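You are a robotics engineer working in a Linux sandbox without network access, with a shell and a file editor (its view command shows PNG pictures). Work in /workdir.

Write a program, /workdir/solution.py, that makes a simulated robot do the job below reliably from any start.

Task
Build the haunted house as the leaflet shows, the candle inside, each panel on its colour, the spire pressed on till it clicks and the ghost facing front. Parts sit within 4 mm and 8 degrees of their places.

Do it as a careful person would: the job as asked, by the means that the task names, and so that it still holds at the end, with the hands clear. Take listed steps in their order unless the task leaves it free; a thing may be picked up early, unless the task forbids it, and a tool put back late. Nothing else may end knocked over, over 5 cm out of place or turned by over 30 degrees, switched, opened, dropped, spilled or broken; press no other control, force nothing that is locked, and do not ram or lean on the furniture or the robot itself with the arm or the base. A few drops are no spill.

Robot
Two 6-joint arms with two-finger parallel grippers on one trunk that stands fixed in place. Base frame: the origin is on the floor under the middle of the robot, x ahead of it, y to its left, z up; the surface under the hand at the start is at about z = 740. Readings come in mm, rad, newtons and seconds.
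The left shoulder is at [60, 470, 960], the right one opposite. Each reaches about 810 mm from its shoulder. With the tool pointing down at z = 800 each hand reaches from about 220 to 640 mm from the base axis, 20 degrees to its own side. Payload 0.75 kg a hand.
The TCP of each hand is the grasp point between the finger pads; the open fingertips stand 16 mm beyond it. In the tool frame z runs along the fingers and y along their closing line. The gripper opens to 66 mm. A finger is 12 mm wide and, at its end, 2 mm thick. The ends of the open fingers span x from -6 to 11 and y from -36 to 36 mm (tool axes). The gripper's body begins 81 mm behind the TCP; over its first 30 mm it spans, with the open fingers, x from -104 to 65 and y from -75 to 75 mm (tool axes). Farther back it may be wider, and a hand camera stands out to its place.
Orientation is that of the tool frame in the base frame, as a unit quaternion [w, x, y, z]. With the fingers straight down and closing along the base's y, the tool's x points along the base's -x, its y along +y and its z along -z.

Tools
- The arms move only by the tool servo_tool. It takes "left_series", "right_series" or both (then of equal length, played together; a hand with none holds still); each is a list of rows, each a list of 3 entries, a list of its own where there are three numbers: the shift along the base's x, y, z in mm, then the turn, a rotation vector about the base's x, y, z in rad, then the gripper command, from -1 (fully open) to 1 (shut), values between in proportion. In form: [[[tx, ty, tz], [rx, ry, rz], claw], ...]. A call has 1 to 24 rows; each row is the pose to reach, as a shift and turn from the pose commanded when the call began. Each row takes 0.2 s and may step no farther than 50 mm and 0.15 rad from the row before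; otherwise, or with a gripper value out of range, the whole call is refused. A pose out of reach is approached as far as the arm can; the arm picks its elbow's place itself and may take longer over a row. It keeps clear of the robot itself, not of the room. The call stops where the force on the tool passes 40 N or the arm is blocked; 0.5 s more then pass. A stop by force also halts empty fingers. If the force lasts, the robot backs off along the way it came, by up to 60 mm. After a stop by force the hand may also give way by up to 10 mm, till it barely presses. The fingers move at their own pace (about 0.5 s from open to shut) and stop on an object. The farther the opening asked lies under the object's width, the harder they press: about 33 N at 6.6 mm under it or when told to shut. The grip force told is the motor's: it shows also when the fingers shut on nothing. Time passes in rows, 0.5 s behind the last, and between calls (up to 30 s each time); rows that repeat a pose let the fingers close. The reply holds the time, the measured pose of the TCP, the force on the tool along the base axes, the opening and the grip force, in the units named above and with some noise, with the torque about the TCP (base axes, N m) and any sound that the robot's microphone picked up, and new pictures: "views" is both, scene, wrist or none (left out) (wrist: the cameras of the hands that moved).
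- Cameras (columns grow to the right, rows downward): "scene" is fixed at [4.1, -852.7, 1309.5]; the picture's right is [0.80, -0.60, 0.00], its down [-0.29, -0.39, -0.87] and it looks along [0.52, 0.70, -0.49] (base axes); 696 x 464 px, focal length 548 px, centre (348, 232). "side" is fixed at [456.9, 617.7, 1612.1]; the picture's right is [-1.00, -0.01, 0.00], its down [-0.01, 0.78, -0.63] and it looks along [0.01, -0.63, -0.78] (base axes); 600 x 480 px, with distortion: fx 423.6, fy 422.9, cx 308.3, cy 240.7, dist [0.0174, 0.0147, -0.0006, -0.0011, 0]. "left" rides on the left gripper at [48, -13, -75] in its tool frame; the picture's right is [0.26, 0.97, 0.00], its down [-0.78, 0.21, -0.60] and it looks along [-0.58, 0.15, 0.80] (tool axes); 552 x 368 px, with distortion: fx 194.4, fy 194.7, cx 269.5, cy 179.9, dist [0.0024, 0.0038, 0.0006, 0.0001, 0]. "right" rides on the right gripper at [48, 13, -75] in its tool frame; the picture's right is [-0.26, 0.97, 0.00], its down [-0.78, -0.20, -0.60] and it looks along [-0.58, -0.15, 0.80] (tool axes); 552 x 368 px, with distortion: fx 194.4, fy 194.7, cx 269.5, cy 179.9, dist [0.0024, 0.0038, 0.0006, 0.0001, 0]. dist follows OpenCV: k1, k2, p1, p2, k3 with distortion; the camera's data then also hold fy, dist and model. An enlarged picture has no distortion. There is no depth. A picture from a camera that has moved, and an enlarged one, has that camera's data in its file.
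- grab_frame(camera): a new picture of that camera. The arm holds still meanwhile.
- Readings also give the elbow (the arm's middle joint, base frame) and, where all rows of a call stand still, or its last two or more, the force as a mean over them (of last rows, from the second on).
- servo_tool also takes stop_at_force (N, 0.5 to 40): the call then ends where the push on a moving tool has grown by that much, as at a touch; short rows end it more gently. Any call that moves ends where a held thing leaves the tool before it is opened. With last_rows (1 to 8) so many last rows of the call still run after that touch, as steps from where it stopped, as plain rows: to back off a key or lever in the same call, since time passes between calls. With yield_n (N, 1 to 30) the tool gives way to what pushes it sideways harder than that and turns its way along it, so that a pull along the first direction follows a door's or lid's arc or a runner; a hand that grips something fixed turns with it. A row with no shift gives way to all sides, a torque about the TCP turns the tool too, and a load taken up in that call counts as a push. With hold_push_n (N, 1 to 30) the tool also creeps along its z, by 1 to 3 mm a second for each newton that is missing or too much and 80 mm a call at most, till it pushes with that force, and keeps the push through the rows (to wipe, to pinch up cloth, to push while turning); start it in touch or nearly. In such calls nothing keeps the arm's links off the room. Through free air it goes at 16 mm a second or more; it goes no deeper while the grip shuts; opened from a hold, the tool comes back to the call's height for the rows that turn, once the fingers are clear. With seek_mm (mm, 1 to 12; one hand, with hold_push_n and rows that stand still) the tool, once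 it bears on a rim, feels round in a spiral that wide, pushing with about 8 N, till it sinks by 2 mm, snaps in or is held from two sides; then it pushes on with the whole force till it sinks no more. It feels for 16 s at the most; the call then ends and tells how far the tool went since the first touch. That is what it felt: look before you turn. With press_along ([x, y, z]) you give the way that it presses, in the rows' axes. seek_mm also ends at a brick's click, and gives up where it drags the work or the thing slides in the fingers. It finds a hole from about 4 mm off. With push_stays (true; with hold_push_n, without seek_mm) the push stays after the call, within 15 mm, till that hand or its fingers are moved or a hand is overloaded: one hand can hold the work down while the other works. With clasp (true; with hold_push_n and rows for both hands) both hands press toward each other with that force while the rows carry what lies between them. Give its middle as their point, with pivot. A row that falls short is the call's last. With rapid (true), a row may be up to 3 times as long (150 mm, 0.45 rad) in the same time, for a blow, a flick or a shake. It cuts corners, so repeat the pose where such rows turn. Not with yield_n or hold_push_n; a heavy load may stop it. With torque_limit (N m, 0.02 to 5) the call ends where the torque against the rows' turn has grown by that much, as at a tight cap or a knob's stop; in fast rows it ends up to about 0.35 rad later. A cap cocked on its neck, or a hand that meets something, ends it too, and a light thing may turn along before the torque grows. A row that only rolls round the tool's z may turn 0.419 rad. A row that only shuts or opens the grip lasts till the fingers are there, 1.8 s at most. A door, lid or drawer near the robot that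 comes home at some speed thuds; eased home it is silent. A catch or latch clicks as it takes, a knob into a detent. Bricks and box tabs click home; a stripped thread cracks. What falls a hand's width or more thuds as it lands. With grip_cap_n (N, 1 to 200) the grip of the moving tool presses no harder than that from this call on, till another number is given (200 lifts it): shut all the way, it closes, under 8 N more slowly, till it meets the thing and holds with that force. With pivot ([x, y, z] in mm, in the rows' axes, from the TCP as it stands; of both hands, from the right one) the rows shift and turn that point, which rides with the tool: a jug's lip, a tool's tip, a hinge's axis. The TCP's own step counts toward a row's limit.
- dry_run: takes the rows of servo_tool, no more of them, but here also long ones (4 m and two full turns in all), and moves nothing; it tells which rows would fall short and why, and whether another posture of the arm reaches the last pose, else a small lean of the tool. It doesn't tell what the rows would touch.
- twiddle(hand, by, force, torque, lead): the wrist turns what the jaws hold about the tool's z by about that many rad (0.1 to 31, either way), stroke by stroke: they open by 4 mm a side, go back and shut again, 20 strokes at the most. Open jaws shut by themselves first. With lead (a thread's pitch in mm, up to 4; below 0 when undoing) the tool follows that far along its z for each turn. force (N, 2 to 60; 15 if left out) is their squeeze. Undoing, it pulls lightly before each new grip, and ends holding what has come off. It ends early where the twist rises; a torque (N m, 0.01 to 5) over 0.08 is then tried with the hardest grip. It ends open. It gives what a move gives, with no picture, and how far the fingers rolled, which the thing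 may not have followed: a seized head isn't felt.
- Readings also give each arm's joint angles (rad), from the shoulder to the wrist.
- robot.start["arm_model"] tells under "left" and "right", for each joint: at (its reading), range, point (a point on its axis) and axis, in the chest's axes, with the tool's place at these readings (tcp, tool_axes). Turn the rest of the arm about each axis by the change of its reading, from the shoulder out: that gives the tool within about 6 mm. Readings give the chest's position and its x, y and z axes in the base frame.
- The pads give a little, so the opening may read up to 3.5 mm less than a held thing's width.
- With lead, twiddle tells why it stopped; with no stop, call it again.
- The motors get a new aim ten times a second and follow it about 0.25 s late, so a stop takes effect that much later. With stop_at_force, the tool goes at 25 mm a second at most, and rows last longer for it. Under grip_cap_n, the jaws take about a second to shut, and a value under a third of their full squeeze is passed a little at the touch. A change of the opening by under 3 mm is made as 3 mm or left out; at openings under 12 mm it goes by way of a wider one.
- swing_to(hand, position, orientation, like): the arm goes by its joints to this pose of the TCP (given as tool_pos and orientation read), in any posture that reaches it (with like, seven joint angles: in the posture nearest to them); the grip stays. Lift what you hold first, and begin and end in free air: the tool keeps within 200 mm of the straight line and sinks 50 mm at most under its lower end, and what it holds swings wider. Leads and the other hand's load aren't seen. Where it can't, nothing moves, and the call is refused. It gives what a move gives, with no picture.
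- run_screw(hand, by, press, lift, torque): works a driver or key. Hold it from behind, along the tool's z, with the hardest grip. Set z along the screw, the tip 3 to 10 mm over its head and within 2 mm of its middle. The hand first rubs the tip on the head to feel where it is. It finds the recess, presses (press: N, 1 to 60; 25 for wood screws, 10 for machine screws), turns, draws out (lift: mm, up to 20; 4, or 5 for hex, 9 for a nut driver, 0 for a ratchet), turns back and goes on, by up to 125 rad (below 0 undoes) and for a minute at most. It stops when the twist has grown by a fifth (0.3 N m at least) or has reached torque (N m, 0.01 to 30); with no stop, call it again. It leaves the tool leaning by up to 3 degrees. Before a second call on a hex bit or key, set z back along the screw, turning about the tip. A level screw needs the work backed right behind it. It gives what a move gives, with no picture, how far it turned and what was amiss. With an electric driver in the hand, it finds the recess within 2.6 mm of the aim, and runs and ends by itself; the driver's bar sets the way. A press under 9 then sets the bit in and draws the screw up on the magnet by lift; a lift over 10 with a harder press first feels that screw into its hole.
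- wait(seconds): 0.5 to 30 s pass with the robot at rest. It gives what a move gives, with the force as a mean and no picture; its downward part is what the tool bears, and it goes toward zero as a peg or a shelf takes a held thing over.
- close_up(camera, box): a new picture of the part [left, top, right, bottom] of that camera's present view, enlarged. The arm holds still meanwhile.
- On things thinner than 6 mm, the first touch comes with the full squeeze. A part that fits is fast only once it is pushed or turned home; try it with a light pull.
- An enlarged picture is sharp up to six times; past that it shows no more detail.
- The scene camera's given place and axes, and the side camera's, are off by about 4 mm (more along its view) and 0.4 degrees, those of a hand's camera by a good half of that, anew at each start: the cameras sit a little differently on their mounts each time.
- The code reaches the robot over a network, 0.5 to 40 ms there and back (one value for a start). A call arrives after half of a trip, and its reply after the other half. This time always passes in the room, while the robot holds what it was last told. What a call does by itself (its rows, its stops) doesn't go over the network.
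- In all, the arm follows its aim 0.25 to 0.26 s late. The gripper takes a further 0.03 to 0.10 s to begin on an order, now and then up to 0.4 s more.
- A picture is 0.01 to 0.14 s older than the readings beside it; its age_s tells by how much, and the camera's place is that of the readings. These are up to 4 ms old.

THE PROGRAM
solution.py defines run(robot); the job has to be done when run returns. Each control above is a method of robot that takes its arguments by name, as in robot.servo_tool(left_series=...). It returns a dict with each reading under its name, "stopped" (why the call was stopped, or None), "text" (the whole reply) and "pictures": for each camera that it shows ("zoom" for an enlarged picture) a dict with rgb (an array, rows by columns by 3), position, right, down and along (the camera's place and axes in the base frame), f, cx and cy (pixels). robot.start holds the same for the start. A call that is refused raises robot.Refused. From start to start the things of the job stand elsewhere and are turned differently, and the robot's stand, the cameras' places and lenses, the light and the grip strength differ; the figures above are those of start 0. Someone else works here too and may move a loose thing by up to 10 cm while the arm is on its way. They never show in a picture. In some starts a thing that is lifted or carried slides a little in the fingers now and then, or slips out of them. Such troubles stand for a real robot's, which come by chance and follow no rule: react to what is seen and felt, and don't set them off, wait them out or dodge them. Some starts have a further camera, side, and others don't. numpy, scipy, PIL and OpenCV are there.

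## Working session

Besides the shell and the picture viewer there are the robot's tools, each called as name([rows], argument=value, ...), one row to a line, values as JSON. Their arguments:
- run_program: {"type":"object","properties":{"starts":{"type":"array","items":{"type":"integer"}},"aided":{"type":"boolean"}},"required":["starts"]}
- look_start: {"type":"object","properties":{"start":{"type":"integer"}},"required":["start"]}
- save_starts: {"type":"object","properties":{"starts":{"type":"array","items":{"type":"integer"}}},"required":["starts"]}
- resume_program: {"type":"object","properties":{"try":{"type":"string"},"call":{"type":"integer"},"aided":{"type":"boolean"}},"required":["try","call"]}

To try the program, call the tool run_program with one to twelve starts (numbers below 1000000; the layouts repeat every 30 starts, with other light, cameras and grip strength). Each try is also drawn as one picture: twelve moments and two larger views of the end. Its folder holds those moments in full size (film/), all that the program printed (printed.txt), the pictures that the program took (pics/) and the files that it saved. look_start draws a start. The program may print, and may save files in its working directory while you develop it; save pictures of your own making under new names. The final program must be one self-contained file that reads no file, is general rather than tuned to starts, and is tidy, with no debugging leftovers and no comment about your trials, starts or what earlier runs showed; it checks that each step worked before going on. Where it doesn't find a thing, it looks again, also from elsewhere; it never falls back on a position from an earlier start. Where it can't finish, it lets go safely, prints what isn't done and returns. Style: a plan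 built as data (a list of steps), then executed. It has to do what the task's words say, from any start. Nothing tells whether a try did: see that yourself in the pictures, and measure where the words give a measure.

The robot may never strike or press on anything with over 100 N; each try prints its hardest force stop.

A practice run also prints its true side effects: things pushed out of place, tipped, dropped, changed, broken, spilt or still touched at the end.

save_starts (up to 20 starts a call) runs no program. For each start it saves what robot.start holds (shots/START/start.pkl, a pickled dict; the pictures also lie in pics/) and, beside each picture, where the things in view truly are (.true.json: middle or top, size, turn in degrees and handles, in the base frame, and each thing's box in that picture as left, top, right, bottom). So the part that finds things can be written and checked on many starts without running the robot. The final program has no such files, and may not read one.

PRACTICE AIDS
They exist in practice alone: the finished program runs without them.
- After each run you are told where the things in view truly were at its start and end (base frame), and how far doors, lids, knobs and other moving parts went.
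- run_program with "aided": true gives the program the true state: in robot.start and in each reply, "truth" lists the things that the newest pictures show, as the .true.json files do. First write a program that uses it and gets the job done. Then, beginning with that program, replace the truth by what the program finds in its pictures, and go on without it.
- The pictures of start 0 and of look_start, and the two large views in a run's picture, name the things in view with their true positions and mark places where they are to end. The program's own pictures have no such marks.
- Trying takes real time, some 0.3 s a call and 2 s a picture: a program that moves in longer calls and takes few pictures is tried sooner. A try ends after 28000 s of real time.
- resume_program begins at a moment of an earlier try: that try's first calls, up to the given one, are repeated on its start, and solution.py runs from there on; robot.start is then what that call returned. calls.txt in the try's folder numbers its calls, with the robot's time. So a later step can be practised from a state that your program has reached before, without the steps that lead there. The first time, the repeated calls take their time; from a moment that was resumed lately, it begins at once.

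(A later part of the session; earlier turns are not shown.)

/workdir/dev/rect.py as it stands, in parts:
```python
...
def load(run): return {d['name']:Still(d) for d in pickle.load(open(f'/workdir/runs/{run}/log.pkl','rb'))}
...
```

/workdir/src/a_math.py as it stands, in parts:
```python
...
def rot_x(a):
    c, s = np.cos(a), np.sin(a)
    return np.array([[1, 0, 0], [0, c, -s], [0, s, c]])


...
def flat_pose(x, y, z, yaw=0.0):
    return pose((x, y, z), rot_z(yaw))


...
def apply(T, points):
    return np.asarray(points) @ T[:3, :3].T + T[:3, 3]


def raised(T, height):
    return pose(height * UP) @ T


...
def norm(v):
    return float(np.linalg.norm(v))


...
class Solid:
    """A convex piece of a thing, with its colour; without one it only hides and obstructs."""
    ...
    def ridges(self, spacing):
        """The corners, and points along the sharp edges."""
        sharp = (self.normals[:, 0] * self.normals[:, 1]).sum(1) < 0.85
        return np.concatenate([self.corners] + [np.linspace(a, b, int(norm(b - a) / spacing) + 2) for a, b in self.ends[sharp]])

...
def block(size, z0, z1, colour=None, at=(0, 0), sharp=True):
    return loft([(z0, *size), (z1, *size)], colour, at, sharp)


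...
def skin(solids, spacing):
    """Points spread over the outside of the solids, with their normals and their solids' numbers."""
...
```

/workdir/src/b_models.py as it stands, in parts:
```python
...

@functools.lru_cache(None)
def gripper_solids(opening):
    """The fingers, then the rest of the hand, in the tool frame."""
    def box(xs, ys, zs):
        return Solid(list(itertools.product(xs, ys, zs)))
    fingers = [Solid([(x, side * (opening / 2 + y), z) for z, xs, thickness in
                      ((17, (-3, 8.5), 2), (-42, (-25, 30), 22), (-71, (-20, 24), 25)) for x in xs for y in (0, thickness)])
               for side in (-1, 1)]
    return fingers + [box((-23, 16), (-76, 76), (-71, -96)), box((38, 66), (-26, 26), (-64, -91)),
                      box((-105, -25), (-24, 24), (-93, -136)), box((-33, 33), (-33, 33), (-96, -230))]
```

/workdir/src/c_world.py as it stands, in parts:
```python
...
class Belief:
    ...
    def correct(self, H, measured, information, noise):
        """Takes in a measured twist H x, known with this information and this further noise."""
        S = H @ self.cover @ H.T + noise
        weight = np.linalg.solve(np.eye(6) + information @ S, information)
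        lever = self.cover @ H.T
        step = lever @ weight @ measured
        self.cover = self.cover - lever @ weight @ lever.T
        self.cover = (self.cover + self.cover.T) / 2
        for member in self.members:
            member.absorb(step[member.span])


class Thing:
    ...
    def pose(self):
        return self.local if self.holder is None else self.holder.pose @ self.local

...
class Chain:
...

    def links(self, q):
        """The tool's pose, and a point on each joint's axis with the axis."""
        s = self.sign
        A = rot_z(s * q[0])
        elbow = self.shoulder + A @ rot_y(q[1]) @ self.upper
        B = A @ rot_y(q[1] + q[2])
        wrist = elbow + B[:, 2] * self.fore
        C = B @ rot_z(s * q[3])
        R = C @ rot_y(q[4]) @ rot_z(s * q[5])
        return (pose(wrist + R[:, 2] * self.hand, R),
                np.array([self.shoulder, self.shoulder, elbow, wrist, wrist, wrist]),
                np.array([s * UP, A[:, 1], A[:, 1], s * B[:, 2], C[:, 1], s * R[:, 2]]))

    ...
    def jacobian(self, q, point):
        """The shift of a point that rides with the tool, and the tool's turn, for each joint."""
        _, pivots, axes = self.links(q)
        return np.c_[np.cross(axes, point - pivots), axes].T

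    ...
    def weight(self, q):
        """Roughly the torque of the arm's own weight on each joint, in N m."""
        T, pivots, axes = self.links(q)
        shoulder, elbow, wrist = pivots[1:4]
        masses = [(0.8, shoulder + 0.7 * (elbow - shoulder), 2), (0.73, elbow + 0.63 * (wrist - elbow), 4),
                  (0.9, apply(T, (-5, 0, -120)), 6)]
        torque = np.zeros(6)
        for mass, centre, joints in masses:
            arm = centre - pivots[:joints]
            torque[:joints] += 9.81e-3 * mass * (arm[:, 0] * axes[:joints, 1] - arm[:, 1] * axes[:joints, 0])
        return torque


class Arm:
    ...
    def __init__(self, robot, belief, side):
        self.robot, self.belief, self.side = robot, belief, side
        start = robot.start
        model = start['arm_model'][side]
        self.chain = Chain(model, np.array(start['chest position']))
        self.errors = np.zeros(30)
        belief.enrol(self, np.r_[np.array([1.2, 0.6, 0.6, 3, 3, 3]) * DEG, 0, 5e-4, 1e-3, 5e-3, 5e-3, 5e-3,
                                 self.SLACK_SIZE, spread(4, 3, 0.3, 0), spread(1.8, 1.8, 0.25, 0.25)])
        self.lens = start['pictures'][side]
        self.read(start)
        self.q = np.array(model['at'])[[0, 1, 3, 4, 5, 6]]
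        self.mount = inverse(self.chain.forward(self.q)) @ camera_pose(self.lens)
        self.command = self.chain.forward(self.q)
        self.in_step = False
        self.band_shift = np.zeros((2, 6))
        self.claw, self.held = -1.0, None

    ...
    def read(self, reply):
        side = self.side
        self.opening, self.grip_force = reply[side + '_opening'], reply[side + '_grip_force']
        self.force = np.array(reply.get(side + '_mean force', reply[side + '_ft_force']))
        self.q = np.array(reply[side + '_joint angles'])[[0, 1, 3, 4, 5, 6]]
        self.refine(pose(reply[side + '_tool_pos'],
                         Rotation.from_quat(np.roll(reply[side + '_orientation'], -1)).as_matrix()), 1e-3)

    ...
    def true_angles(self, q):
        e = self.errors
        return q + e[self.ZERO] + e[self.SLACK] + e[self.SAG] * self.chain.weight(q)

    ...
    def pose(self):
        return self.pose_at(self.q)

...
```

```bash
cd /workdir && cat src/d_see.py src/e_scene.py
```

```text
# ---------------------------------------------------------------- seeing

def camera_pose(picture):
    u, _, v = np.linalg.svd(np.c_[picture['right'], picture['down'], picture['along']])
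    return pose(picture['position'], u @ v)


def sample(image, pixels):
    shape = pixels.shape[:-1]
    flat = pixels.reshape(-1, 2).astype(np.float32)
    flat = np.pad(flat, ((0, -len(flat) % 1024), (0, 0))).reshape(-1, 1024, 2)
    values = cv2.remap(image, flat, None, cv2.INTER_LINEAR, borderMode=cv2.BORDER_REPLICATE)
    return values.reshape(flat.shape[0] * 1024, -1)[:int(np.prod(shape))].reshape(*shape, -1)


def shaded(colour, normal_z):
    return colour + np.log(0.72 + 0.28 * normal_z)[..., None]


class Picture:
    """An enlarged picture of a hand camera; it holds while that arm stays where it is."""

    def __init__(self, arm, data):
        self.arm, self.rgb = arm, data['rgb']
        self.f, self.centre = data['f'], np.array([data['cx'], data['cy']]) - 0.5
        self.size = np.array(self.rgb.shape[1::-1])
        self.plain = self.rgb.astype(np.float32)
        self.log = np.log(cv2.GaussianBlur(self.plain, (0, 0), 0.6) + BLACK_LEVEL)
        arm.refine(camera_pose(data) @ inverse(arm.mount), 1e-4)

    @property
    def pose(self):
        return self.arm.pose @ self.arm.eye

    def pixels(self, seen):
        """Where points, given in the camera's frame, lie in the picture."""
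        return self.centre + self.f * seen[..., :2] / np.maximum(seen[..., 2:], 1.0)

    def rays(self, pixels):
        return unit(np.c_[(pixels - self.centre) / self.f, np.ones(len(pixels))])

    def holds(self, pixels, margin=2):
        return ((pixels > margin) & (pixels < self.size - 1 - margin)).all(-1)

    def cast(self, pixels, scenery):
        """For each pixel the distance to what should show there, its solid, its holder and its colour."""
        camera, rays = self.pose, self.rays(pixels)
        fall = rays @ camera[2, :3]
        depth = np.where(fall < -0.05, (TABLE_Z - camera[2, 3]) / np.minimum(fall, -0.05), 1e4)
        solids, owners = np.zeros(len(rays), np.int64), np.zeros(len(rays), np.int64)
        colours = np.tile(np.log(np.array(TABLE) + BLACK_LEVEL), (len(rays), 1))
        for owner, T, pieces in scenery:
            view = inverse(T) @ camera
            eye, local = view[:3, 3], rays @ view[:3, :3].T
            for solid in pieces:
                to_middle = solid.middle - eye
                near = np.flatnonzero(local @ to_middle > np.sqrt(max(to_middle @ to_middle - solid.radius ** 2, 0))
                                      if norm(to_middle) > solid.radius else np.ones(len(rays), bool))
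                if len(near):
                    reach, normals = solid.hit(eye, local[near])
                    first = reach < depth[near]
                    at = near[first]
                    depth[at], solids[at], owners[at] = reach[first], id(solid), id(owner)
                    colours[at] = np.nan if solid.colour is None else shaded(solid.colour, normals[first] @ T[2, :3])
        return depth, solids, owners, colours

    def outline(self, thing, T, scenery, spacing=4.0, most=700):
        """Points on the thing's edges that should show, with their directions and the colours on either side."""
        view = inverse(self.pose) @ T
        eye = inverse(view)[:3, 3]
        ends, ids, creases = [], [], []
        for solid in thing.model.solids:
            if solid.sharp and solid.colour is not None:
                facing = np.einsum('ijk,ik->ij', solid.normals, unit(eye - solid.ends[:, 0]))
                rim = (facing[:, 0] > 0) != (facing[:, 1] > 0)
                crease = (facing.min(1) > 0.05) & (np.abs(np.diff(solid.normals @ T[2, :3])[:, 0]) > 0.8)
                ends.append(solid.ends[rim | crease])
                ids += [id(solid)] * len(ends[-1])
        ends, ids = np.concatenate(ends), np.array(ids)
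        drawn = np.clip(self.pixels(apply(view, ends)), -self.size, 2 * self.size)
        lengths = np.linalg.norm(drawn[:, 1] - drawn[:, 0], axis=1)
        marks = np.arange(spacing / 2, lengths.sum(), spacing)
        which = np.searchsorted(lengths.cumsum(), marks)
        share = ((lengths.cumsum()[which] - marks) / lengths[which])[:, None]
        points = ends[which, 0] * share + ends[which, 1] * (1 - share)
        edges = Edges(points, unit(ends[which, 1] - ends[which, 0]), ids[which])
        pixels, normals, seen = edges.drawn(self, view)
        inside = self.holds(pixels, 4) & (seen[:, 2] > 15)
        edges, pixels, normals, seen = edges.only(inside), pixels[inside], normals[inside], seen[inside]
        if not len(pixels):
            return edges
        offsets = np.array([-0.3, 0.3, -2.0, 2.0])
        probes = (pixels[None] + offsets[:, None, None] * normals[None]).reshape(-1, 2)
        scenery = [entry for entry in scenery if entry[0] is not thing] + [(thing, T, thing.model.solids)]
        depth, solids, owners, colours = (a.reshape(4, len(pixels), *a.shape[1:]) for a in self.cast(probes, scenery))
        reach = np.linalg.norm(seen, axis=1)
        open_view = (solids[:2] == edges.solids).any(0) & (depth[:2].min(0) > reach - 3 - reach / self.f * 6)
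        open_view &= (depth[2:] > reach - 3 - reach / self.f * 25).all(0) | (owners[2:] == id(thing)).all(0)
        edges.colours = colours[2:].transpose(1, 0, 2)
        edges.own = (owners[2:] == id(thing)).T
        step = colours[3] - colours[2]
        with np.errstate(invalid='ignore'):
            steady = np.abs(step - (colours[1] - colours[0])).max(1) < 0.45
            keep = np.flatnonzero(open_view & steady & (np.linalg.norm(step, axis=1) > 0.12))
        return edges.only(keep[np.linspace(0, len(keep) - 1, min(most, len(keep))).astype(int)])

    def strength(self, edges, before, after):
        """How well the colour steps from before to after agree with those that the edges should show."""
        expected = (edges.colours[:, 1] - edges.colours[:, 0])[:, None]
        step = after - before
        light, expected_light = step.mean(-1), expected.mean(-1)
        tint = expected - expected_light[..., None]
        tint_size = np.linalg.norm(tint, axis=-1)
        by_tint = (step * tint).sum(-1) / np.maximum(tint_size, 0.08)
        sure = np.clip(np.abs(expected_light) / 0.35 - 0.6, 0, 1)
        by_light = sure * light * np.sign(expected_light) + (1 - sure) * 0.4 * np.abs(light)
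        return (2 * by_tint + by_light) / (2 * tint_size + np.abs(expected_light) + 0.15)

    def responses(self, edges, view, reach, stride):
        """The edges' strength at steps along their normals."""
        pixels, normals, _ = edges.drawn(self, view)
        count = int(np.ceil(reach / stride))
        half = max(1, int(round(1.0 / stride)))
        steps = np.arange(-count - half, count + half + 1) * stride
        spots = pixels[:, None] + steps[None, :, None] * normals[:, None]
        along = normals[:, None, ::-1] * [1, -1]
        profile = sum(sample(self.log, spots + k * along) for k in (-1.3, 0, 1.3)) / 3
        response = self.strength(edges, profile[:, :-2 * half], profile[:, 2 * half:])
        return steps[half:-half], response * self.holds(spots[:, half:-half], 1)

    def crossing(self, edges, view, near):
        """Where, close to these offsets along the normals, the colour is halfway between both sides."""
        pixels, normals, _ = edges.drawn(self, view)
        steps = np.arange(-4, 5) * 0.5
        spots = pixels[:, None] + (near[:, None] + steps)[..., None] * normals[:, None]
        along = normals[:, None, ::-1] * [1, -1]
        profile = sum(sample(self.plain, spots + k * along) for k in (-1.3, 0, 1.3)) / 3
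        change = profile[:, -1] - profile[:, 0]
        slope = np.maximum((np.diff(profile, axis=1) * change[:, None]).sum(-1), 0) ** 2 + 1e-9
        return near + (slope * (steps[1:] - 0.25)).sum(1) / slope.sum(1)

    def fit(self, thing, T, cover, scenery):
        """Fits the thing to the picture, from pose T with this covariance in its own frame."""
        camera = inverse(self.pose)
        edges = self.outline(thing, T, scenery)
        if len(edges) < 12:
            return Fit(T)
        J = edges.gradient(self, camera @ T)
        doubt = np.sqrt(np.einsum('ij,jk,ik->i', J, cover, J))
        reach = float(np.clip(3 * np.percentile(doubt, 80), 4, 90))
        x, prior = self.vote(edges, camera @ T, cover, reach), np.linalg.inv(cover + 1e-10 * np.eye(6))
        for turn, width in enumerate([min(max(reach / 4, 3), 10), min(max(reach / 8, 2.5), 5), 2.5, 2, 2]):
            if turn in (0, 3) and np.abs(J @ x).max() > 1.5:
                edges = self.outline(thing, T @ from_twist(x), scenery)
                if len(edges) < 12:
                    return Fit(T)
            view = camera @ T @ from_twist(x)
            J = edges.gradient(self, view)
            steps, response = self.responses(edges, view, width + 1, 0.5)
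            peaks = (response[:, 1:-1] >= response[:, :-2]) & (response[:, 1:-1] > response[:, 2:])
            rating = np.minimum(response[:, 1:-1], 0.7) * peaks * np.exp(-0.5 * (steps[1:-1] / width) ** 2)
            best = rating.argmax(1)
            power = (response[:, 1:-1] * peaks)[np.arange(len(edges)), best]
            offsets, sure = self.crossing(edges, view, steps[best + 1]), np.clip(power / 0.15 - 0.6, 0, 1)
            step = np.zeros(6)
            for _ in range(4):
                miss = offsets - J @ step
                weights = sure / (1 + (miss / (0.45 * width)) ** 2) ** 2
                information = (J.T * weights) @ J / EDGE_NOISE ** 2
                step = np.linalg.solve(information + prior, (J.T * weights) @ offsets / EDGE_NOISE ** 2 - prior @ x)
            x = to_twist(from_twist(x) @ from_twist(step))
        good = (sure > 0.4) & (np.abs(miss) < 1.3)
        measured = x + np.linalg.lstsq(information, prior @ x, rcond=1e-9)[0]
        return Fit(T @ from_twist(x), measured, information, good.mean(), int(good.sum()), float(x @ prior @ x), edges, good)

    def vote(self, edges, view, cover, reach):
        """The twist, among those that the covariance allows, that lays most edges on the picture's."""
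        J = edges.gradient(self, view)
        few = np.linspace(0, len(edges) - 1, min(len(edges), 220)).astype(int)
        stride = max(1.0, reach / 30)
        steps, response = self.responses(edges.only(few), view, reach * 1.3, stride)
        response = np.clip(response, -0.15, 0.45).astype(np.float32)
        values, vectors = np.linalg.eigh(cover)
        root = vectors * np.sqrt(np.maximum(values, 0))
        lever = J[few] @ root
        random = np.random.default_rng(1)
        guesses = np.zeros((1, 6))
        for blur, size in ((reach / 8, 1.2), (reach / 14, 0.45), (reach / 28, 0.2), (0, 0.07)):
            table = cv2.dilate(response, np.ones((1, 2 * int(blur / stride) + 1), np.uint8))
            trials = np.r_[guesses, np.repeat(guesses, 2400 // len(guesses), 0) + size * random.normal(size=(2400, 6))]
            at = np.rint((trials @ lever.T - steps[0]) / stride).astype(int).clip(0, len(steps) - 1)
            scores = table[np.arange(len(few)), at].mean(1) - 0.002 * (trials ** 2).sum(1)
            guesses = trials[np.argsort(-scores)[:24]]
        return root @ guesses[0]


EDGE_NOISE = 1.5


@dataclass
class Edges:
    points: np.ndarray
    directions: np.ndarray
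    solids: np.ndarray
    colours: np.ndarray = None
    own: np.ndarray = None

    def __len__(self):
        return len(self.points)

    def only(self, which):
        return Edges(*(None if a is None else a[which] for a in vars(self).values()))

    def drawn(self, picture, view):
        """Their pixels, their normals in the picture and their places in the camera's frame."""
        seen = apply(view, self.points)
        pixels = picture.pixels(seen)
        along = unit(picture.pixels(seen + 0.1 * self.directions @ view[:3, :3].T) - pixels)
        return pixels, along[:, ::-1] * [-1, 1], seen

    def gradient(self, picture, view):
        """How a twist of the thing moves each edge along its normal, in pixels."""
        _, normals, seen = self.drawn(picture, view)
        g = picture.f / seen[:, 2:] * np.c_[normals, -(normals * seen[:, :2]).sum(1) / seen[:, 2]] @ view[:3, :3]
        return np.c_[g, np.cross(self.points, g)]


@dataclass
class Fit:
    pose: np.ndarray
    twist: np.ndarray = None
    information: np.ndarray = None
    share: float = 0.0
    count: int = 0
    surprise: float = 0.0
    edges: Edges = None
    good: np.ndarray = None


# ---------------------------------------------------------------- the scene

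class Space:
    """The table and some posed models, as obstacles."""

    def __init__(self, posed):
        self.points = np.concatenate([np.zeros((0, 3))] + [apply(T, model.cloud) for T, model in posed]).T
        self.broad = [(inverse(T), solid) for T, model in posed for solid in model.solids if solid.radius > 60]

    def clearance(self, T, solids, enough=15.0):
        """How far these solids, at pose T, keep from the obstacles; at most enough."""
        corners = apply(T, np.concatenate([solid.corners for solid in solids]))
        least = min(enough, corners[:, 2].min() - TABLE_Z)
        low, high = corners.min(0)[:, None] - enough, corners.max(0)[:, None] + enough
        near = T[:3, :3].T @ (self.points[:, ((self.points > low) & (self.points < high)).all(0)] - T[:3, 3:])
        if near.size:
            for solid in solids:
                close = (np.abs(near - solid.middle[:, None]) < solid.half[:, None] + least).all(0)
                if close.any():
                    least = min(least, solid.distance(near[:, close].T).min())
            for view, solid in self.broad:
                least = min(least, solid.distance(apply(view, corners)).min())
        return least


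class Scene:
    """The arms and the things, and looking at them."""

    def __init__(self, robot):
        self.robot, self.belief = robot, Belief()
        self.arms = {side: Arm(robot, self.belief, side) for side in ('left', 'right')}
        self.things = {}

    def add(self, name, model):
        self.things[name] = Thing(self.belief, name, model)
        return self.things[name]

    def scenery(self, viewer=None):
        found = [(thing, thing.pose, thing.model.solids) for thing in self.things.values() if thing.found]
        return found + [(arm, arm.pose, gripper_solids(arm.opening)[:2 if arm is viewer else None]) for arm in self.arms.values()]

    def picture(self, arm, points=None, margin=12):
        """A picture of this hand's camera, enlarged on these points."""
        lens = arm.lens
        size = np.array(lens['rgb'].shape[1::-1])
        low, high = np.zeros(2), size
        if points is not None:
            seen = apply(inverse(arm.pose @ arm.eye), points)
            pixels = np.clip([lens['cx'], lens['cy']] + lens['f'] * seen[:, :2] / np.maximum(seen[:, 2:], 5), 0, size)
            extent = size * np.clip(((np.ptp(pixels, axis=0) + 2 * margin) / size).max(), 1 / 6, 1)
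            low = np.clip((pixels.min(0) + pixels.max(0) - extent) / 2, 0, size - extent)
            high = low + extent
        box = [int(round(v)) for v in (*low, *high)]
        return Picture(arm, self.robot.close_up(camera=arm.side, box=box)['pictures']['zoom'])

    def relation(self, picture, thing):
        """How the filter's errors move the thing against the camera, and their covariance, in its frame."""
        H = adjoint(inverse(thing.pose)) @ (thing.jacobian() - picture.arm.jacobian(of_camera=True))
        return H, H @ self.belief.cover @ H.T + np.diag(FIT_NOISE ** 2)

    def measure(self, picture, thing, least=0.55):
        """Fits a thing in a picture and, if it fits, takes the result in."""
        H, cover = self.relation(picture, thing)
        fit = picture.fit(thing, thing.pose, cover, self.scenery(picture.arm))
        fit.taken = fit.share >= least and fit.count >= 20 and fit.surprise < 40
        if fit.taken:
            self.belief.correct(H, fit.twist, fit.information, np.diag(FIT_NOISE ** 2))
        return fit


FIT_NOISE = spread(0.15, 0.15, 0.06, 0.06)
```

```bash
cd /workdir && cat dev/dbg.py dev/core.py dev/lay.py dev/mont.py && cat solution.py && cat dev/t14.py dev/t15.py dev/t13.py
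```

```text
from core import *
import pickle
np.set_printoptions(precision=2,suppress=True,linewidth=200)
def draw(pic,fits,thing=None,k=2):
    im=cv2.resize(pic.rgb[:,:,::-1],None,fx=k,fy=k,interpolation=cv2.INTER_CUBIC)
    for f in fits:
        if f.edges is None: continue
        u,_,_=f.edges.drawn(pic,inverse(pic.pose)@f.pose)
        for p,g in zip((u+.5)*k-.5,f.good): cv2.circle(im,(int(p[0]*16),int(p[1]*16)),14,(0,255,0) if g else (0,0,255),-1,cv2.LINE_AA,4)
    return im
def wire(im,pic,T,solids,col=(255,255,0),k=2,allv=False):
    view=inverse(pic.pose)@T; eye=inverse(view)[:3,3]
    for s in solids:
        fc=np.einsum('ijk,ik->ij',s.normals,unit(eye-s.ends[:,0]))
        m=((fc[:,0]>0)!=(fc[:,1]>0))|((fc.min(1)>0)&((s.normals[:,0]*s.normals[:,1]).sum(1)<0.8))
        for a,b in apply(view,s.ends[m]):
            if a[2]<3 and b[2]<3: continue
            if a[2]<3: a=b+(a-b)*(b[2]-3)/(b[2]-a[2])
            if b[2]<3: b=a+(b-a)*(a[2]-3)/(a[2]-b[2])
            u=np.clip((pic.pixels(np.array([a,b]))+.5)*k-.5,-3e4,3e4)
            cv2.line(im,tuple((u[0]*16).astype(int)),tuple((u[1]*16).astype(int)),col,1,cv2.LINE_AA,4)
    return im
class Still:
    "a saved picture with a fixed pose"
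    def __new__(cls,d):
        p=Picture.__new__(StillPic); p.rgb=d['rgb']; p.f=d['f']; p.centre=d['centre']; p.size=np.array(p.rgb.shape[1::-1])
        p.plain=p.rgb.astype(np.float32); p.log=np.log(cv2.GaussianBlur(p.plain,(0,0),.6)+BLACK_LEVEL); p.T=d['T']; p.d=d; return p
class StillPic(Picture):
    @property
    def pose(self): return self.T
def keep(sc,pic,name,**more):
    return dict(name=name,rgb=pic.rgb,f=pic.f,centre=pic.centre,T=pic.pose,side=pic.arm.side,hands={h:(a.pose,a.opening) for h,a in sc.arms.items()},**more)
def aim_at(arm,point,heading,elev,dist,roll=0):
    "tool pose whose camera sees point from dist, looking along heading, elev below the horizon"
    R=tool_axes(heading,np.pi/2-elev-0.2)@rot_z(roll)
    d=rot_z(heading)@[np.cos(elev),0,-np.sin(elev)]
    return pose(np.array(point)-d*dist-R@arm.eye[:3,3],R)
def go(arm,T,fine=False):
    P=[q for q in arm.postures(T) if q[2]>0.45]
    if not P: print('unreachable',arm.side,T[:3,3]); return False
    q=min(P,key=lambda q:abs(q[3])+0.3*abs(q[5]))
    try: arm.swing(q)
    except arm.robot.Refused as e: print('refused',arm.side,T[:3,3],arm.q,q,e); return False
    if fine: arm.settle(T)
    return True
def truth(robot,name,k=0):
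    return [t for t in robot.start['truth'] if name in t['name']][k]
def calib(sc,robot,log=None):
    b=truth(robot,'base'); base=sc.add('base',base_model())
    base.put(None,flat_pose(*b['centre'][:2],770,b['yaw']*DEG),spread(0.3,0.01,0.001,0.3))
    c=base.pose[:3,3]
    for h,o in(('right','left'),('left','right')):
        a,s=sc.arms[h],sc.arms[h].chain.sign
        go(sc.arms[o],pose([250,500*s,1050],tool_axes(0,0)))
        az=np.arctan2(*(c-a.chain.shoulder)[[1,0]])
        for da,el,d,ro in[(0,55,380,0),(40,45,300,0.5),(-45,50,300,-0.5),(0,30,330,0),(10,65,260,0),(-20,40,260,0.8),(30,35,420,-.8)]:
            if not go(a,aim_at(a,c,az+da*DEG,el*DEG,d,ro)): continue
            pic=sc.picture(a,apply(base.pose,base.model.corners)); f=sc.measure(pic,base)
            if 0: print(h,da,el,round(f.share,2),f.count,round(f.surprise,1),f.twist[:3],f.twist[3:]/DEG,a.stopped)
            if log is not None: log.append(keep(sc,pic,'cal'))
        print(a.errors[:6]/DEG,a.errors[6:12]*1e3,a.errors[18:21],a.errors[24:27])
    return base
import glob,os
for _f in sorted(glob.glob('/workdir/src/[a-z]_*.py')):
    exec(compile(open(_f).read(),_f,'exec'))
import json,glob
def truths(s):
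    out={}
    for f in glob.glob(f'/workdir/shots/{s}/pics/*.true.json'):
        d=json.load(open(f)); d=d['things'] if isinstance(d,dict) else d
        for t in d: out[(t['name'],tuple(t['centre']))]=t
    return list(out.values())
def named(s,n): return sorted([t for t in truths(s) if n in t['name']],key=lambda t:(t['centre'][0] if 'fence' in n else t['centre'][1]))
import sys,cv2,numpy as np
def mont(files,out,cols=3,w=None):
    ims=[cv2.imread(f) if isinstance(f,str) else f for f in files]
    if w: ims=[cv2.resize(i,(w,int(i.shape[0]*w/i.shape[1])),interpolation=cv2.INTER_AREA if w<i.shape[1] else cv2.INTER_CUBIC) for i in ims]
    H=max(i.shape[0] for i in ims);W=max(i.shape[1] for i in ims)
    rows=(len(ims)+cols-1)//cols
    o=np.zeros((rows*H,cols*W,3),np.uint8)
    for k,i in enumerate(ims):
        o[k//cols*H:k//cols*H+i.shape[0],k%cols*W:k%cols*W+i.shape[1]]=i
        if isinstance(files[k],str): cv2.putText(o,files[k][-30:],(k%cols*W+3,k//cols*H+14),0,0.45,(0,0,255),1)
    cv2.imwrite(out,o)
if __name__=='__main__':
    mont(sys.argv[4:],sys.argv[1],int(sys.argv[2]),int(sys.argv[3]) or None)
import sys,time; sys.path.insert(0,'/workdir/dev')
from dbg import *
def run(robot):
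    sc=Scene(robot); log=[]
    base=calib(sc,robot); L,R=sc.arms['left'],sc.arms['right']
    home=lambda a:go(a,pose([300,-400*a.chain.sign,1050],tool_axes(0,0.3)))
    def show(a,name,p,head,tilt,op,mid,size,lift=70):
        o=L if a is R else R; s=-a.chain.sign; home(o)
        G=pose(p,tool_axes(head*DEG,tilt*DEG))
        a.fingers(op); go(a,raised(G,130)); a.glide(raised(G,30)); e0=gap(G,a.pose); a.glide(G); e1=gap(G,a.pose); ok=a.settle(G); e2=gap(G,a.pose)
        a.fingers(0,5); print(name,'err',e0[:3],e1[:3],e2[:3],ok,'open',a.opening,a.grip_force,a.stopped); G1=a.pose
        a.glide(raised(G1,25),6); f=a.force; a.glide(raised(G1,lift+60)); print('  lifted',a.opening,f,a.force,a.stopped)
        part=inverse(G1)@flat_pose(*mid,head*DEG)
        for k,(hd,pitch,el) in enumerate([(-90*s,0,0),(-90*s,45,-10),(0,0,0)]):
            W=pose([360,30*s if k<2 else 70*s,980],rot_z(hd*DEG)@rot_y(-pitch*DEG))
            home(o) if k==2 else 0
            if not go(a,W@inverse(part)): continue
            if not go(o,aim_at(o,W[:3,3],90*s*DEG,el*DEG,190)): continue
            c=(a.pose@part)[:3,3]
            pic=sc.picture(o,c+size*np.array([[1,0,0],[-1,0,0],[0,0,1],[0,0,-1]]),2); log.append(keep(sc,pic,f'{name}{k}',part=a.pose@part))
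        log.append(keep(sc,sc.picture(a),name+'own',part=a.pose@part))
        home(o); go(a,raised(G1,lift+60)); a.glide(raised(G1,20)); ok=a.settle(raised(G1,20)); a.glide(G1,4,free=False); print('  back',ok,gap(G1,a.pose)[:3],a.force,a.stopped,a.opening)
        a.fingers(op,4); a.glide(raised(G1,130))
    show(R,'post',[591,-456,852],1,20,46,[591,-456,810],70)
    show(R,'ghost',[579,-542,788],-10,30,60,[579,-542,773],42)
    show(R,'spire',[519.7,-315.5,772],10,20,50,[519.7,-315.5,775],32,100)
    show(R,'pump',[411,-285,760],20,15,66,[411,-285,758],32)
    show(R,'roof',[353,-418,807],-13,10,60,[353,-418,775],85)
    show(L,'cand',[304,161,768],-50,15,62,[304,161,767],36)
    show(L,'fence',[451,240,790],-91,25,30,[451,240,773],48)
    show(L,'panel',[450,364,835],-91,20,30,[450,364,795],62)
    show(L,'tree',[595,238,845],-91,30,30,[595,238,811],72)
    show(L,'ceil',[331,291,795],-6,20,50,[331,291,784],80)
    pickle.dump(log,open('log.pkl','wb'))
    for d in log: cv2.imwrite(d['name']+'.png',d['rgb'][:,:,::-1])
from dbg import *
from lay import *
import time
st=pickle.load(open('/workdir/shots/0/start.pkl','rb'))
class Rb: start=st
sc=Scene(Rb)
post=post_model();fence=fence_model();pan=panel_model(PURPLE)
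ST=[('candle',candle_model(),(0,40,-8,0),'left')]+[('post',post,(x,y,0,0),'right') for x in(-50,50) for y in(-10,90)]
ST+=[('panel',pan,p,'left') for p in((-50,40,0,90),(0,90,0,0),(0,-10,0,0),(50,40,0,90))]
ST+=[('ceil',ceiling_model(),(0,40,100,0),'left'),('roof',roof_model(),(0,40,105,0),'right'),('spire',spire_model(),(0,40,175,0),'right'),('pump',pumpkin_model(),(-50,-56,0,0),'right'),('ghost',ghost_model(),(106,-25.6,0,0),'right'),('tree',tree_model(),(-108,40,0,0),'left'),('fence',fence,(-85,-95,0,0),'left'),('fence',fence,(85,-95,0,0),'left')]
posed=[(flat_pose(0,0,770),base_model())];FREE=[];t0=time.time()
for n,m,p,h in ST:
    S=flat_pose(p[0],p[1],770+p[2],p[3]*DEG);sp=Space(posed);own=Space([(S,m)]);ok=[]
    for g in m.grasps:
        T=S@g.pose;so=gripper_solids(round(g.width+12))
        c=min([sp.clearance(raised(T,z),so) for z in(0,m.entry)]+[own.clearance(T,so),sp.clearance(T@pose((0,0,-30)),so)])
        if c>1.5: ok.append((T,g.cost+max(0,5-c)*.3))
    FREE.append(ok);posed.append((S,m));print(n,len(ok),len(m.grasps),end='; ')
print(time.time()-t0)
X,Y=np.meshgrid(np.arange(350,540,10.),np.arange(-120,161,10.),indexing='ij')
W={}
for y in range(-180,180,5):
    o=np.zeros((2,len(ST))+X.shape)
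    for k,((n,m,p,h),ok) in enumerate(zip(ST,FREE)):
        T=flat_pose(0,0,0,y*DEG)@np.array([t for t,c in ok]);c=np.array([c for t,c in ok])
        TT=np.tile(T,X.shape+(1,1,1));TT[...,0,3]+=X[...,None];TT[...,1,3]+=Y[...,None]
        for j,a in enumerate(sorted(sc.arms,key=lambda a:a!=h)):
            if j and n not in('tree','fence','ghost','pump'): o[j,k]=99;continue
            a=sc.arms[a];o[j,k]=(np.maximum(a.strain(TT),a.strain(raised(TT,m.entry+8)))+c).min(-1)
    W[y]=o
pickle.dump((X,Y,W,[s[0] for s in ST],FREE),open('W.pkl','wb'))
from dbg import *
from lay import *
X,Y,W,N,FREE=pickle.load(open('W.pkl','rb'))
def box(T,x,y): return apply(T,np.array([[x[i],y[j],0] for i,j in((0,0),(1,0),(1,1),(0,1))]))[:,:2]
def obst(s):
    o=[];p=named(s,'post');c=np.mean([t['centre'] for t in p],0);o.append(box(flat_pose(*c,p[0]['yaw']*DEG),(-115,115),(-95,25)))
    f=named(s,'fence')[0];T=flat_pose(*f['centre'],f['yaw']*DEG)@pose([-62,72,0]);o.append(box(T,(-124,124),(-95,95)))
    for n in('roof','ceiling'):
        t=named(s,n)[0];h=t['size'][0]/2;o.append(box(flat_pose(*t['centre'],t['yaw']*DEG),(-h,h),(-h,h)))
    return o
def clear(y,obs):
    c=box(flat_pose(0,0,0,y*DEG),(-140,140),(-110,110));C=np.stack([X,Y],-1)[:,:,None]+c;out=1e9
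    for o in obs:
        g=-1e9
        for n in[unit(c[1]-c[0]),unit(c[2]-c[1]),unit(o[1]-o[0]),unit(o[2]-o[1])]:
            g=np.maximum(g,np.maximum((C@n).min(-1)-(o@n).max(),(o@n).min()-(C@n).max(-1)))
        out=np.minimum(out,g)
    return out
if __name__=='__main__':
  for y in range(-180,180,10):
    w=W[y][0]; m=np.where(X>=380,w.max(0),99); k=np.unravel_index(np.minimum(w,9).sum(0).argmin() if m.min()>50 else m.argmin(),m.shape)
    print(y,X[k],Y[k],'%.1f'%m[k],'area<2:',(m<2).sum(),[f'{n}{v:.1f}' for n,v in zip(N,w[:,k[0],k[1]]) if v>1.5])
  for s in range(30):
    b=named(s,'base')[0];x0,y0=b['centre'][:2];o=f"{s:2d} {x0:4.0f} {y0:4.0f} {b['yaw']:5.0f} ";obs=obst(s)
    for lim,mode in((28,0),(60,0),(180,0),(28,1)):
        best=(99,)
        for y,w in W.items():
            dy=(y-b['yaw']+180)%360-180
            if abs(dy)<=lim:
                c=(w[0] if mode==0 else w.min(0)).max(0)
                d=np.where((clear(y,obs)>8)&(X>=370),c+np.hypot(X-x0,Y-y0)/300+abs(dy)/150,999);k=np.unravel_index(d.argmin(),d.shape)
                best=min(best,(d[k],c[k],X[k],Y[k],dy))
        o+='| '+('%3.1f (%3.0f,%4.0f) %4.0f'%best[1:] if best[0]<99 else '      none         ')
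    print(o)
from rect import *
import time
M=dict(post=post_model(),ghost=ghost_model(),spire=spire_model(),pump=pumpkin_model(),roof=roof_model(),tree=tree_model(),fence=fence_model(),panel=panel_model(PURPLE),ceil=ceiling_model(),cand=candle_model(),rackR=post_rack_model(),rackL=panel_rack_model())
print({k:len(m.points) for k,m in M.items()})
PO=dict(post=(591,-456,760,-89),ghost=(579,-542,752,-34),spire=(520,-315,760,0),pump=(411,-285,740,0),roof=(353,-418,740,167),tree=(595,238,760,-91),fence=(451,240,760,-91),panel=(452,364,746,-91),ceil=(331,291,740,-96),cand=(304,161,740,0),rackR=(589,-369,760,-89),rackL=(523,301,760,-91))
class Th: pass
TH={}
for k in M:
    t=TH[k]=Th();t.model=M[k];t.pose=flat_pose(*PO[k][:3],PO[k][3]*DEG)
P=load('009_start0');ims=[]
scn=[(t,t.pose,t.model.solids) for t in TH.values()]
for k in M:
  for j in(0,1,2):
    n=k+str(j);p=P[n];t=TH[k];t0=time.time()
    f=p.fit(t,t.pose,np.diag(spread(3,2,1.5,2)**2),scn)
    print(n,'%.2f %d %.1f'%(f.share,f.count,f.surprise),gap(t.pose,f.pose)*[1,1,1,57,57,57],'%.2fs'%(time.time()-t0))
    if j==1 or n in('ghost0','tree0','fence0','rackL0'): ims.append(cv2.resize(wire(draw(p,[f]),p,f.pose,t.model.solids if 'rack' in k else []),None,fx=.45,fy=.45,interpolation=cv2.INTER_AREA))
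row(ims,'../v/a.png')
```

View /workdir/start0/pics/000_scene.png

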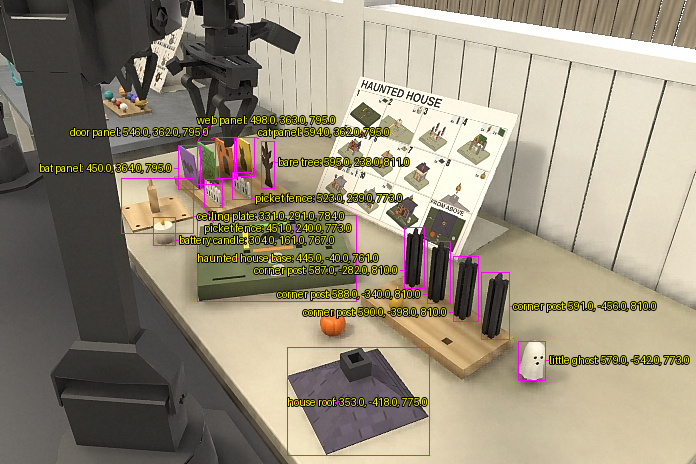

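```bash
cd /workdir && ls runs runs/012_start0 runs/012_start0/pics | head -80; ls shots/0 shots/0/*; cat shots/0/pics/*scene*.true.json 2>/dev/null | head -60
```

```text
runs:
003_start0
004_start0
005_start0
006_start0
007_start0
008_start0
009_start0
010_start0
011_start0
012_start0

runs/012_start0:
calls.txt
cand0.png
cand1.png
cand2.png
candown.png
ceil0.png
ceil2.png
ceilown.png
fence0.png
fence2.png
fenceown.png
film
film.png
ghost0.png
ghost2.png
ghostown.png
log.pkl
panel0.png
panel1.png
panel2.png
panelown.png
pics
post0.png
post1.png
post2.png
postown.png
printed.txt
pump0.png
pump1.png
pump2.png
pumpown.png
roof0.png
roof1.png
roof2.png
roofown.png
solution.py
spire0.png
spire1.png
spireown.png
tree0.png
tree2.png
treeown.png

runs/012_start0/pics:
000_left.json
000_left.png
000_right.json
000_right.png
000_scene.json
000_scene.png
000_side.json
000_side.png
003_zoom.json
003_zoom.png
005_zoom.json
005_zoom.png
008_zoom.json
008_zoom.png
010_zoom.json
010_zoom.png
013_zoom.json
013_zoom.png
015_zoom.json
015_zoom.png
018_zoom.json
018_zoom.png
021_zoom.json
shots/0/start.pkl

shots/0:
pics
start.pkl

shots/0/pics:
000_left.json
000_left.png
000_left.true.json
000_right.json
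000_right.png
000_right.true.json
000_scene.json
000_scene.png
000_scene.true.json
000_side.json
000_side.png
000_side.true.json
{"time_s": 0.0, "things": [{"name": "haunted house base", "centre": [445.0, -40.0, 761.0], "size": [280.0, 220.0, 43.0], "yaw": -25.0, "tilt": 0, "foot_top_z": [740.0, 783.0], "box": [197, 215, 356, 301]}, {"name": "battery candle", "centre": [304.0, 161.0, 767.0], "size": [38.0, 38.0, 55.0], "yaw": -84.0, "tilt": 0, "foot_top_z": [740.0, 795.0], "box": [153, 217, 175, 245]}, {"name": "corner post", "centre": [587.0, -282.0, 810.0], "size": [20.0, 20.0, 126.0], "yaw": -89.0, "tilt": 0, "foot_top_z": [747.0, 873.0], "box": [404, 227, 424, 288]}, {"name": "corner post", "centre": [588.0, -340.0, 810.0], "size": [20.0, 20.0, 126.0], "yaw": -89.0, "tilt": 0, "foot_top_z": [747.0, 873.0], "box": [427, 241, 450, 303]}, {"name": "corner post", "centre": [590.0, -398.0, 810.0], "size": [20.0, 20.0, 126.0], "yaw": -89.0, "tilt": 0, "foot_top_z": [747.0, 873.0], "box": [453, 256, 478, 321]}, {"name": "corner post", "centre": [591.0, -456.0, 810.0], "size": [20.0, 20.0, 126.0], "yaw": -89.0, "tilt": 0, "foot_top_z": [747.0, 873.0], "box": [481, 272, 509, 339]}, {"name": "door panel", "centre": [546.0, 362.0, 795.0], "size": [89.0, 4.0, 99.0], "yaw": -91.0, "tilt": 3, "foot_top_z": [746.0, 845.0], "box": [215, 137, 236, 178]}, {"name": "bat panel", "centre": [450.0, 364.0, 795.0], "size": [89.0, 4.0, 99.0], "yaw": -91.0, "tilt": 3, "foot_top_z": [746.0, 845.0], "box": [178, 145, 200, 189]}, {"name": "cat panel", "centre": [594.0, 362.0, 795.0], "size": [89.0, 4.0, 99.0], "yaw": -91.0, "tilt": 3, "foot_top_z": [746.0, 845.0], "box": [234, 137, 254, 176]}, {"name": "web panel", "centre": [498.0, 363.0, 795.0], "size": [89.0, 4.0, 99.0], "yaw": -91.0, "tilt":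 3, "foot_top_z": [746.0, 845.0], "box": [197, 141, 219, 184]}, {"name": "ceiling plate", "centre": [331.0, 291.0, 784.0], "size": [130.0, 130.0, 88.0], "yaw": -96.0, "tilt": 0, "foot_top_z": [740.0, 828.0], "box": [121, 178, 193, 233]}, {"name": "house roof", "centre": [353.0, -418.0, 775.0], "size": [148.0, 148.0, 70.0], "yaw": 167.0, "tilt": 0, "foot_top_z": [740.0, 810.0], "box": [287, 347, 429, 455]}, {"name": "bare tree", "centre": [595.0, 238.0, 811.0], "size": [54.0, 6.0, 128.0], "yaw": -91.0, "tilt": 0, "foot_top_z": [747.0, 875.0], "box": [261, 141, 274, 188]}, {"name": "little ghost", "centre": [579.0, -542.0, 773.0], "size": [34.0, 34.0, 66.0], "yaw": -34.0, "tilt": 0, "foot_top_z": [740.0, 806.0], "box": [518, 341, 545, 380]}, {"name": "picket fence", "centre": [451.0, 240.0, 773.0], "size": [80.0, 6.0, 53.0], "yaw": -91.0, "tilt": 0, "foot_top_z": [747.0, 800.0], "box": [204, 179, 222, 207]}, {"name": "picket fence", "centre": [523.0, 239.0, 773.0], "size": [80.0, 6.0, 53.0], "yaw": -91.0, "tilt": 0, "foot_top_z": [747.0, 800.0], "box": [232, 172, 251, 199]}]}
```

```bash
cd /workdir && python - <<'E'
import re
p='src/b_models.py'; s=open(p).read()
a=s.index('@dataclass\nclass Model'); b=s.index('@dataclass\nclass Grasp')
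s=s[:a]+'''@dataclass(eq=False)
class Model:
    """A thing's shape, with z up from the plane that it sits on when it is in its place."""
    solids: list
    turns: int = 1          # in how many turns about z it looks the same; 0 if it is round
    entry: float = 0.0      # how far it goes down from the first touch until it sits
    grasps: list = ()
    leans: tuple = (0,)     # by how many degrees about its x it is tipped when it rests on a flat top

    def __post_init__(self):
        self.corners = np.concatenate([solid.corners for solid in self.solids])
        self.low, self.high = self.corners.min(0), self.corners.max(0)
        self.middle = (self.low + self.high) / 2
        self.radius = np.linalg.norm(self.corners - self.middle, axis=1).max()

    @functools.cached_property
    def cloud(self):
        cloud = np.concatenate([skin(self.solids, 7)[0]] + [solid.ridges(3.5) for solid in self.solids])
        return cloud[np.unique(np.round(cloud / 3), axis=0, return_index=True)[1]]

    @functools.cached_property
    def rests(self):
        """Its poses at rest on the plane z = 0, with its middle over the origin."""
        turned = [pose(R=rot_x(lean * DEG)) @ pose(-self.middle) for lean in self.leans]
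        return [raised(T, -apply(T, self.corners)[:, 2].min()) for T in turned]

    def alike(self, T):
        """The poses in which it looks as it does in this one."""
        count = self.turns or 18
        return np.array([T @ flat_pose(0, 0, 0, 2 * np.pi * k / count) for k in range(count)])


'''+s[b:]
a=s.index('@functools.lru_cache(None)\ndef gripper_solids')
s=s[:a]+'''@functools.lru_cache(None)
def fingers_model(opening):
    sections = ((17, (-3, 8.5), 2), (-42, (-25, 30), 22), (-71, (-20, 24), 25))
    return Model([Solid([(x, side * (opening / 2 + y), z) for z, xs, thickness in sections for x in xs for y in (0, thickness)])
                  for side in (-1, 1)])


@functools.lru_cache(None)
def hand_model(opening):
    boxes = [((-23, 16), (-76, 76), (-71, -96)), ((38, 66), (-26, 26), (-64, -91)),
             ((-105, -25), (-24, 24), (-93, -136)), ((-33, 33), (-33, 33), (-96, -230))]
    return Model(fingers_model(opening).solids + [Solid(list(itertools.product(*box))) for box in boxes])


FOREARM = Model([block((60, 60), 0, 300)])
'''
open(p,'w').write(s)

p='src/c_world.py'; s=open(p).read()
s=s.replace('''        self.cover = (self.cover + self.cover.T) / 2
''','''        self.cover = (self.cover + self.cover.T) / 2 + np.diag((0.03 * step) ** 2)
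''')
s=s.replace('''    def links(self, q):
        """The tool's pose, and a point on each joint's axis with the axis."""''','''    def links(self, q):
        """The tool's pose, a point on each joint's axis with the axis, and the forearm's pose."""''')
s=s.replace('''                np.array([s * UP, A[:, 1], A[:, 1], s * B[:, 2], C[:, 1], s * R[:, 2]]))''','''                np.array([s * UP, A[:, 1], A[:, 1], s * B[:, 2], C[:, 1], s * R[:, 2]]), pose(elbow, C))''')
s=s.replace("_, pivots, axes = self.links(q)","_, pivots, axes, _ = self.links(q)").replace("T, pivots, axes = self.links(q)","T, pivots, axes, _ = self.links(q)")
s=s.replace('''    @property
    def eye(self):''','''    def body(self, q, opening=None):
        """The posed models of the hand and the forearm at these readings."""
        hand, _, _, forearm = self.chain.links(self.true_angles(q))
        stand = self.stand()
        return [(stand @ hand, hand_model(round(self.opening if opening is None else opening))), (stand @ forearm, FOREARM)]

    @property
    def eye(self):''')
s=s.replace("self.claw, self.held = -1.0, None","self.claw, self.held, self.stopped = -1.0, None, None\n        self.balance = np.zeros(3)")
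open(p,'w').write(s)
E
python - <<'E'
import json,glob
for s in range(0,40):
    for f in glob.glob(f'/workdir/shots/{s}/pics/*scene.true.json'):
        d=json.load(open(f))['things']
        print(s,sorted({t['foot_top_z'][0] for t in d}),sorted({t['name'] for t in d}-{'haunted house base','battery candle','corner post','door panel','bat panel','cat panel','web panel','ceiling plate','house roof','bare tree','little ghost','picket fence'}),end='; ')
E
cat /workdir/runs/012_start0/pics/003_zoom.json; python -c "
import cv2;print(cv2.imread('/workdir/runs/012_start0/pics/003_zoom.png').shape)"; cd /workdir; python dev/mont.py v/a.png 4 400 shots/{1,2,3,4,5,6,7,8}/pics/000_right.png shots/{1,2,3,4,5,6,7,8}/pics/000_left.png
```

```text
0 [740.0, 746.0, 747.0] []; 1 [728.0, 740.0, 746.0, 747.0] []; 2 [740.0, 746.0, 747.0] []; 3 [740.0, 746.0, 747.0] []; 4 [731.0, 740.0, 746.0, 747.0] []; 5 [740.0, 746.0, 747.0] []; 6 [740.0, 746.0, 747.0] []; 7 [740.0, 746.0, 747.0] []; 8 [740.0, 746.0, 747.0] []; 9 [740.0, 746.0, 747.0] []; 10 [740.0, 746.0, 747.0] []; 11 [740.0, 746.0, 747.0] []; 12 [740.0, 746.0, 747.0] []; 13 [740.0, 746.0, 747.0] []; 14 [740.0, 746.0, 747.0] []; 15 [740.0, 746.0, 747.0] []; 16 [740.0, 746.0, 747.0] []; 17 [740.0, 746.0, 747.0] []; 18 [740.0, 746.0, 747.0] []; 19 [740.0, 746.0, 747.0] []; 20 [740.0, 746.0, 747.0] []; 21 [740.0, 746.0, 747.0] []; 22 [740.0, 746.0, 747.0] []; 23 [740.0, 746.0, 747.0] []; 24 [740.0, 746.0, 747.0] []; 25 [740.0, 746.0, 747.0] []; 26 [731.0, 740.0, 746.0, 747.0] []; 27 [740.0, 746.0, 747.0] []; 28 [740.0, 746.0, 747.0] []; 29 [727.0, 740.0, 746.0, 747.0] []; 30 [740.0, 746.0, 747.0] []; 31 [728.0, 740.0, 746.0, 747.0] []; 32 [740.0, 746.0, 747.0] []; 33 [740.0, 746.0, 747.0] []; 34 [731.0, 740.0, 746.0, 747.0] []; 35 [740.0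, 746.0, 747.0] []; 36 [740.0, 746.0, 747.0] []; 37 [740.0, 746.0, 747.0] []; 38 [740.0, 746.0, 747.0] []; 39 [740.0, 746.0, 747.0] []; {"position": [299.0, -203.1, 1079.9], "right": [-0.5627, 0.8201, 0.1038], "down": [0.471, 0.2148, 0.8556], "along": [0.6793, 0.5303, -0.5072], "f": 408.8, "cx": 271.8, "cy": 379.4, "age_s": 0.036}(372, 552, 3)
```

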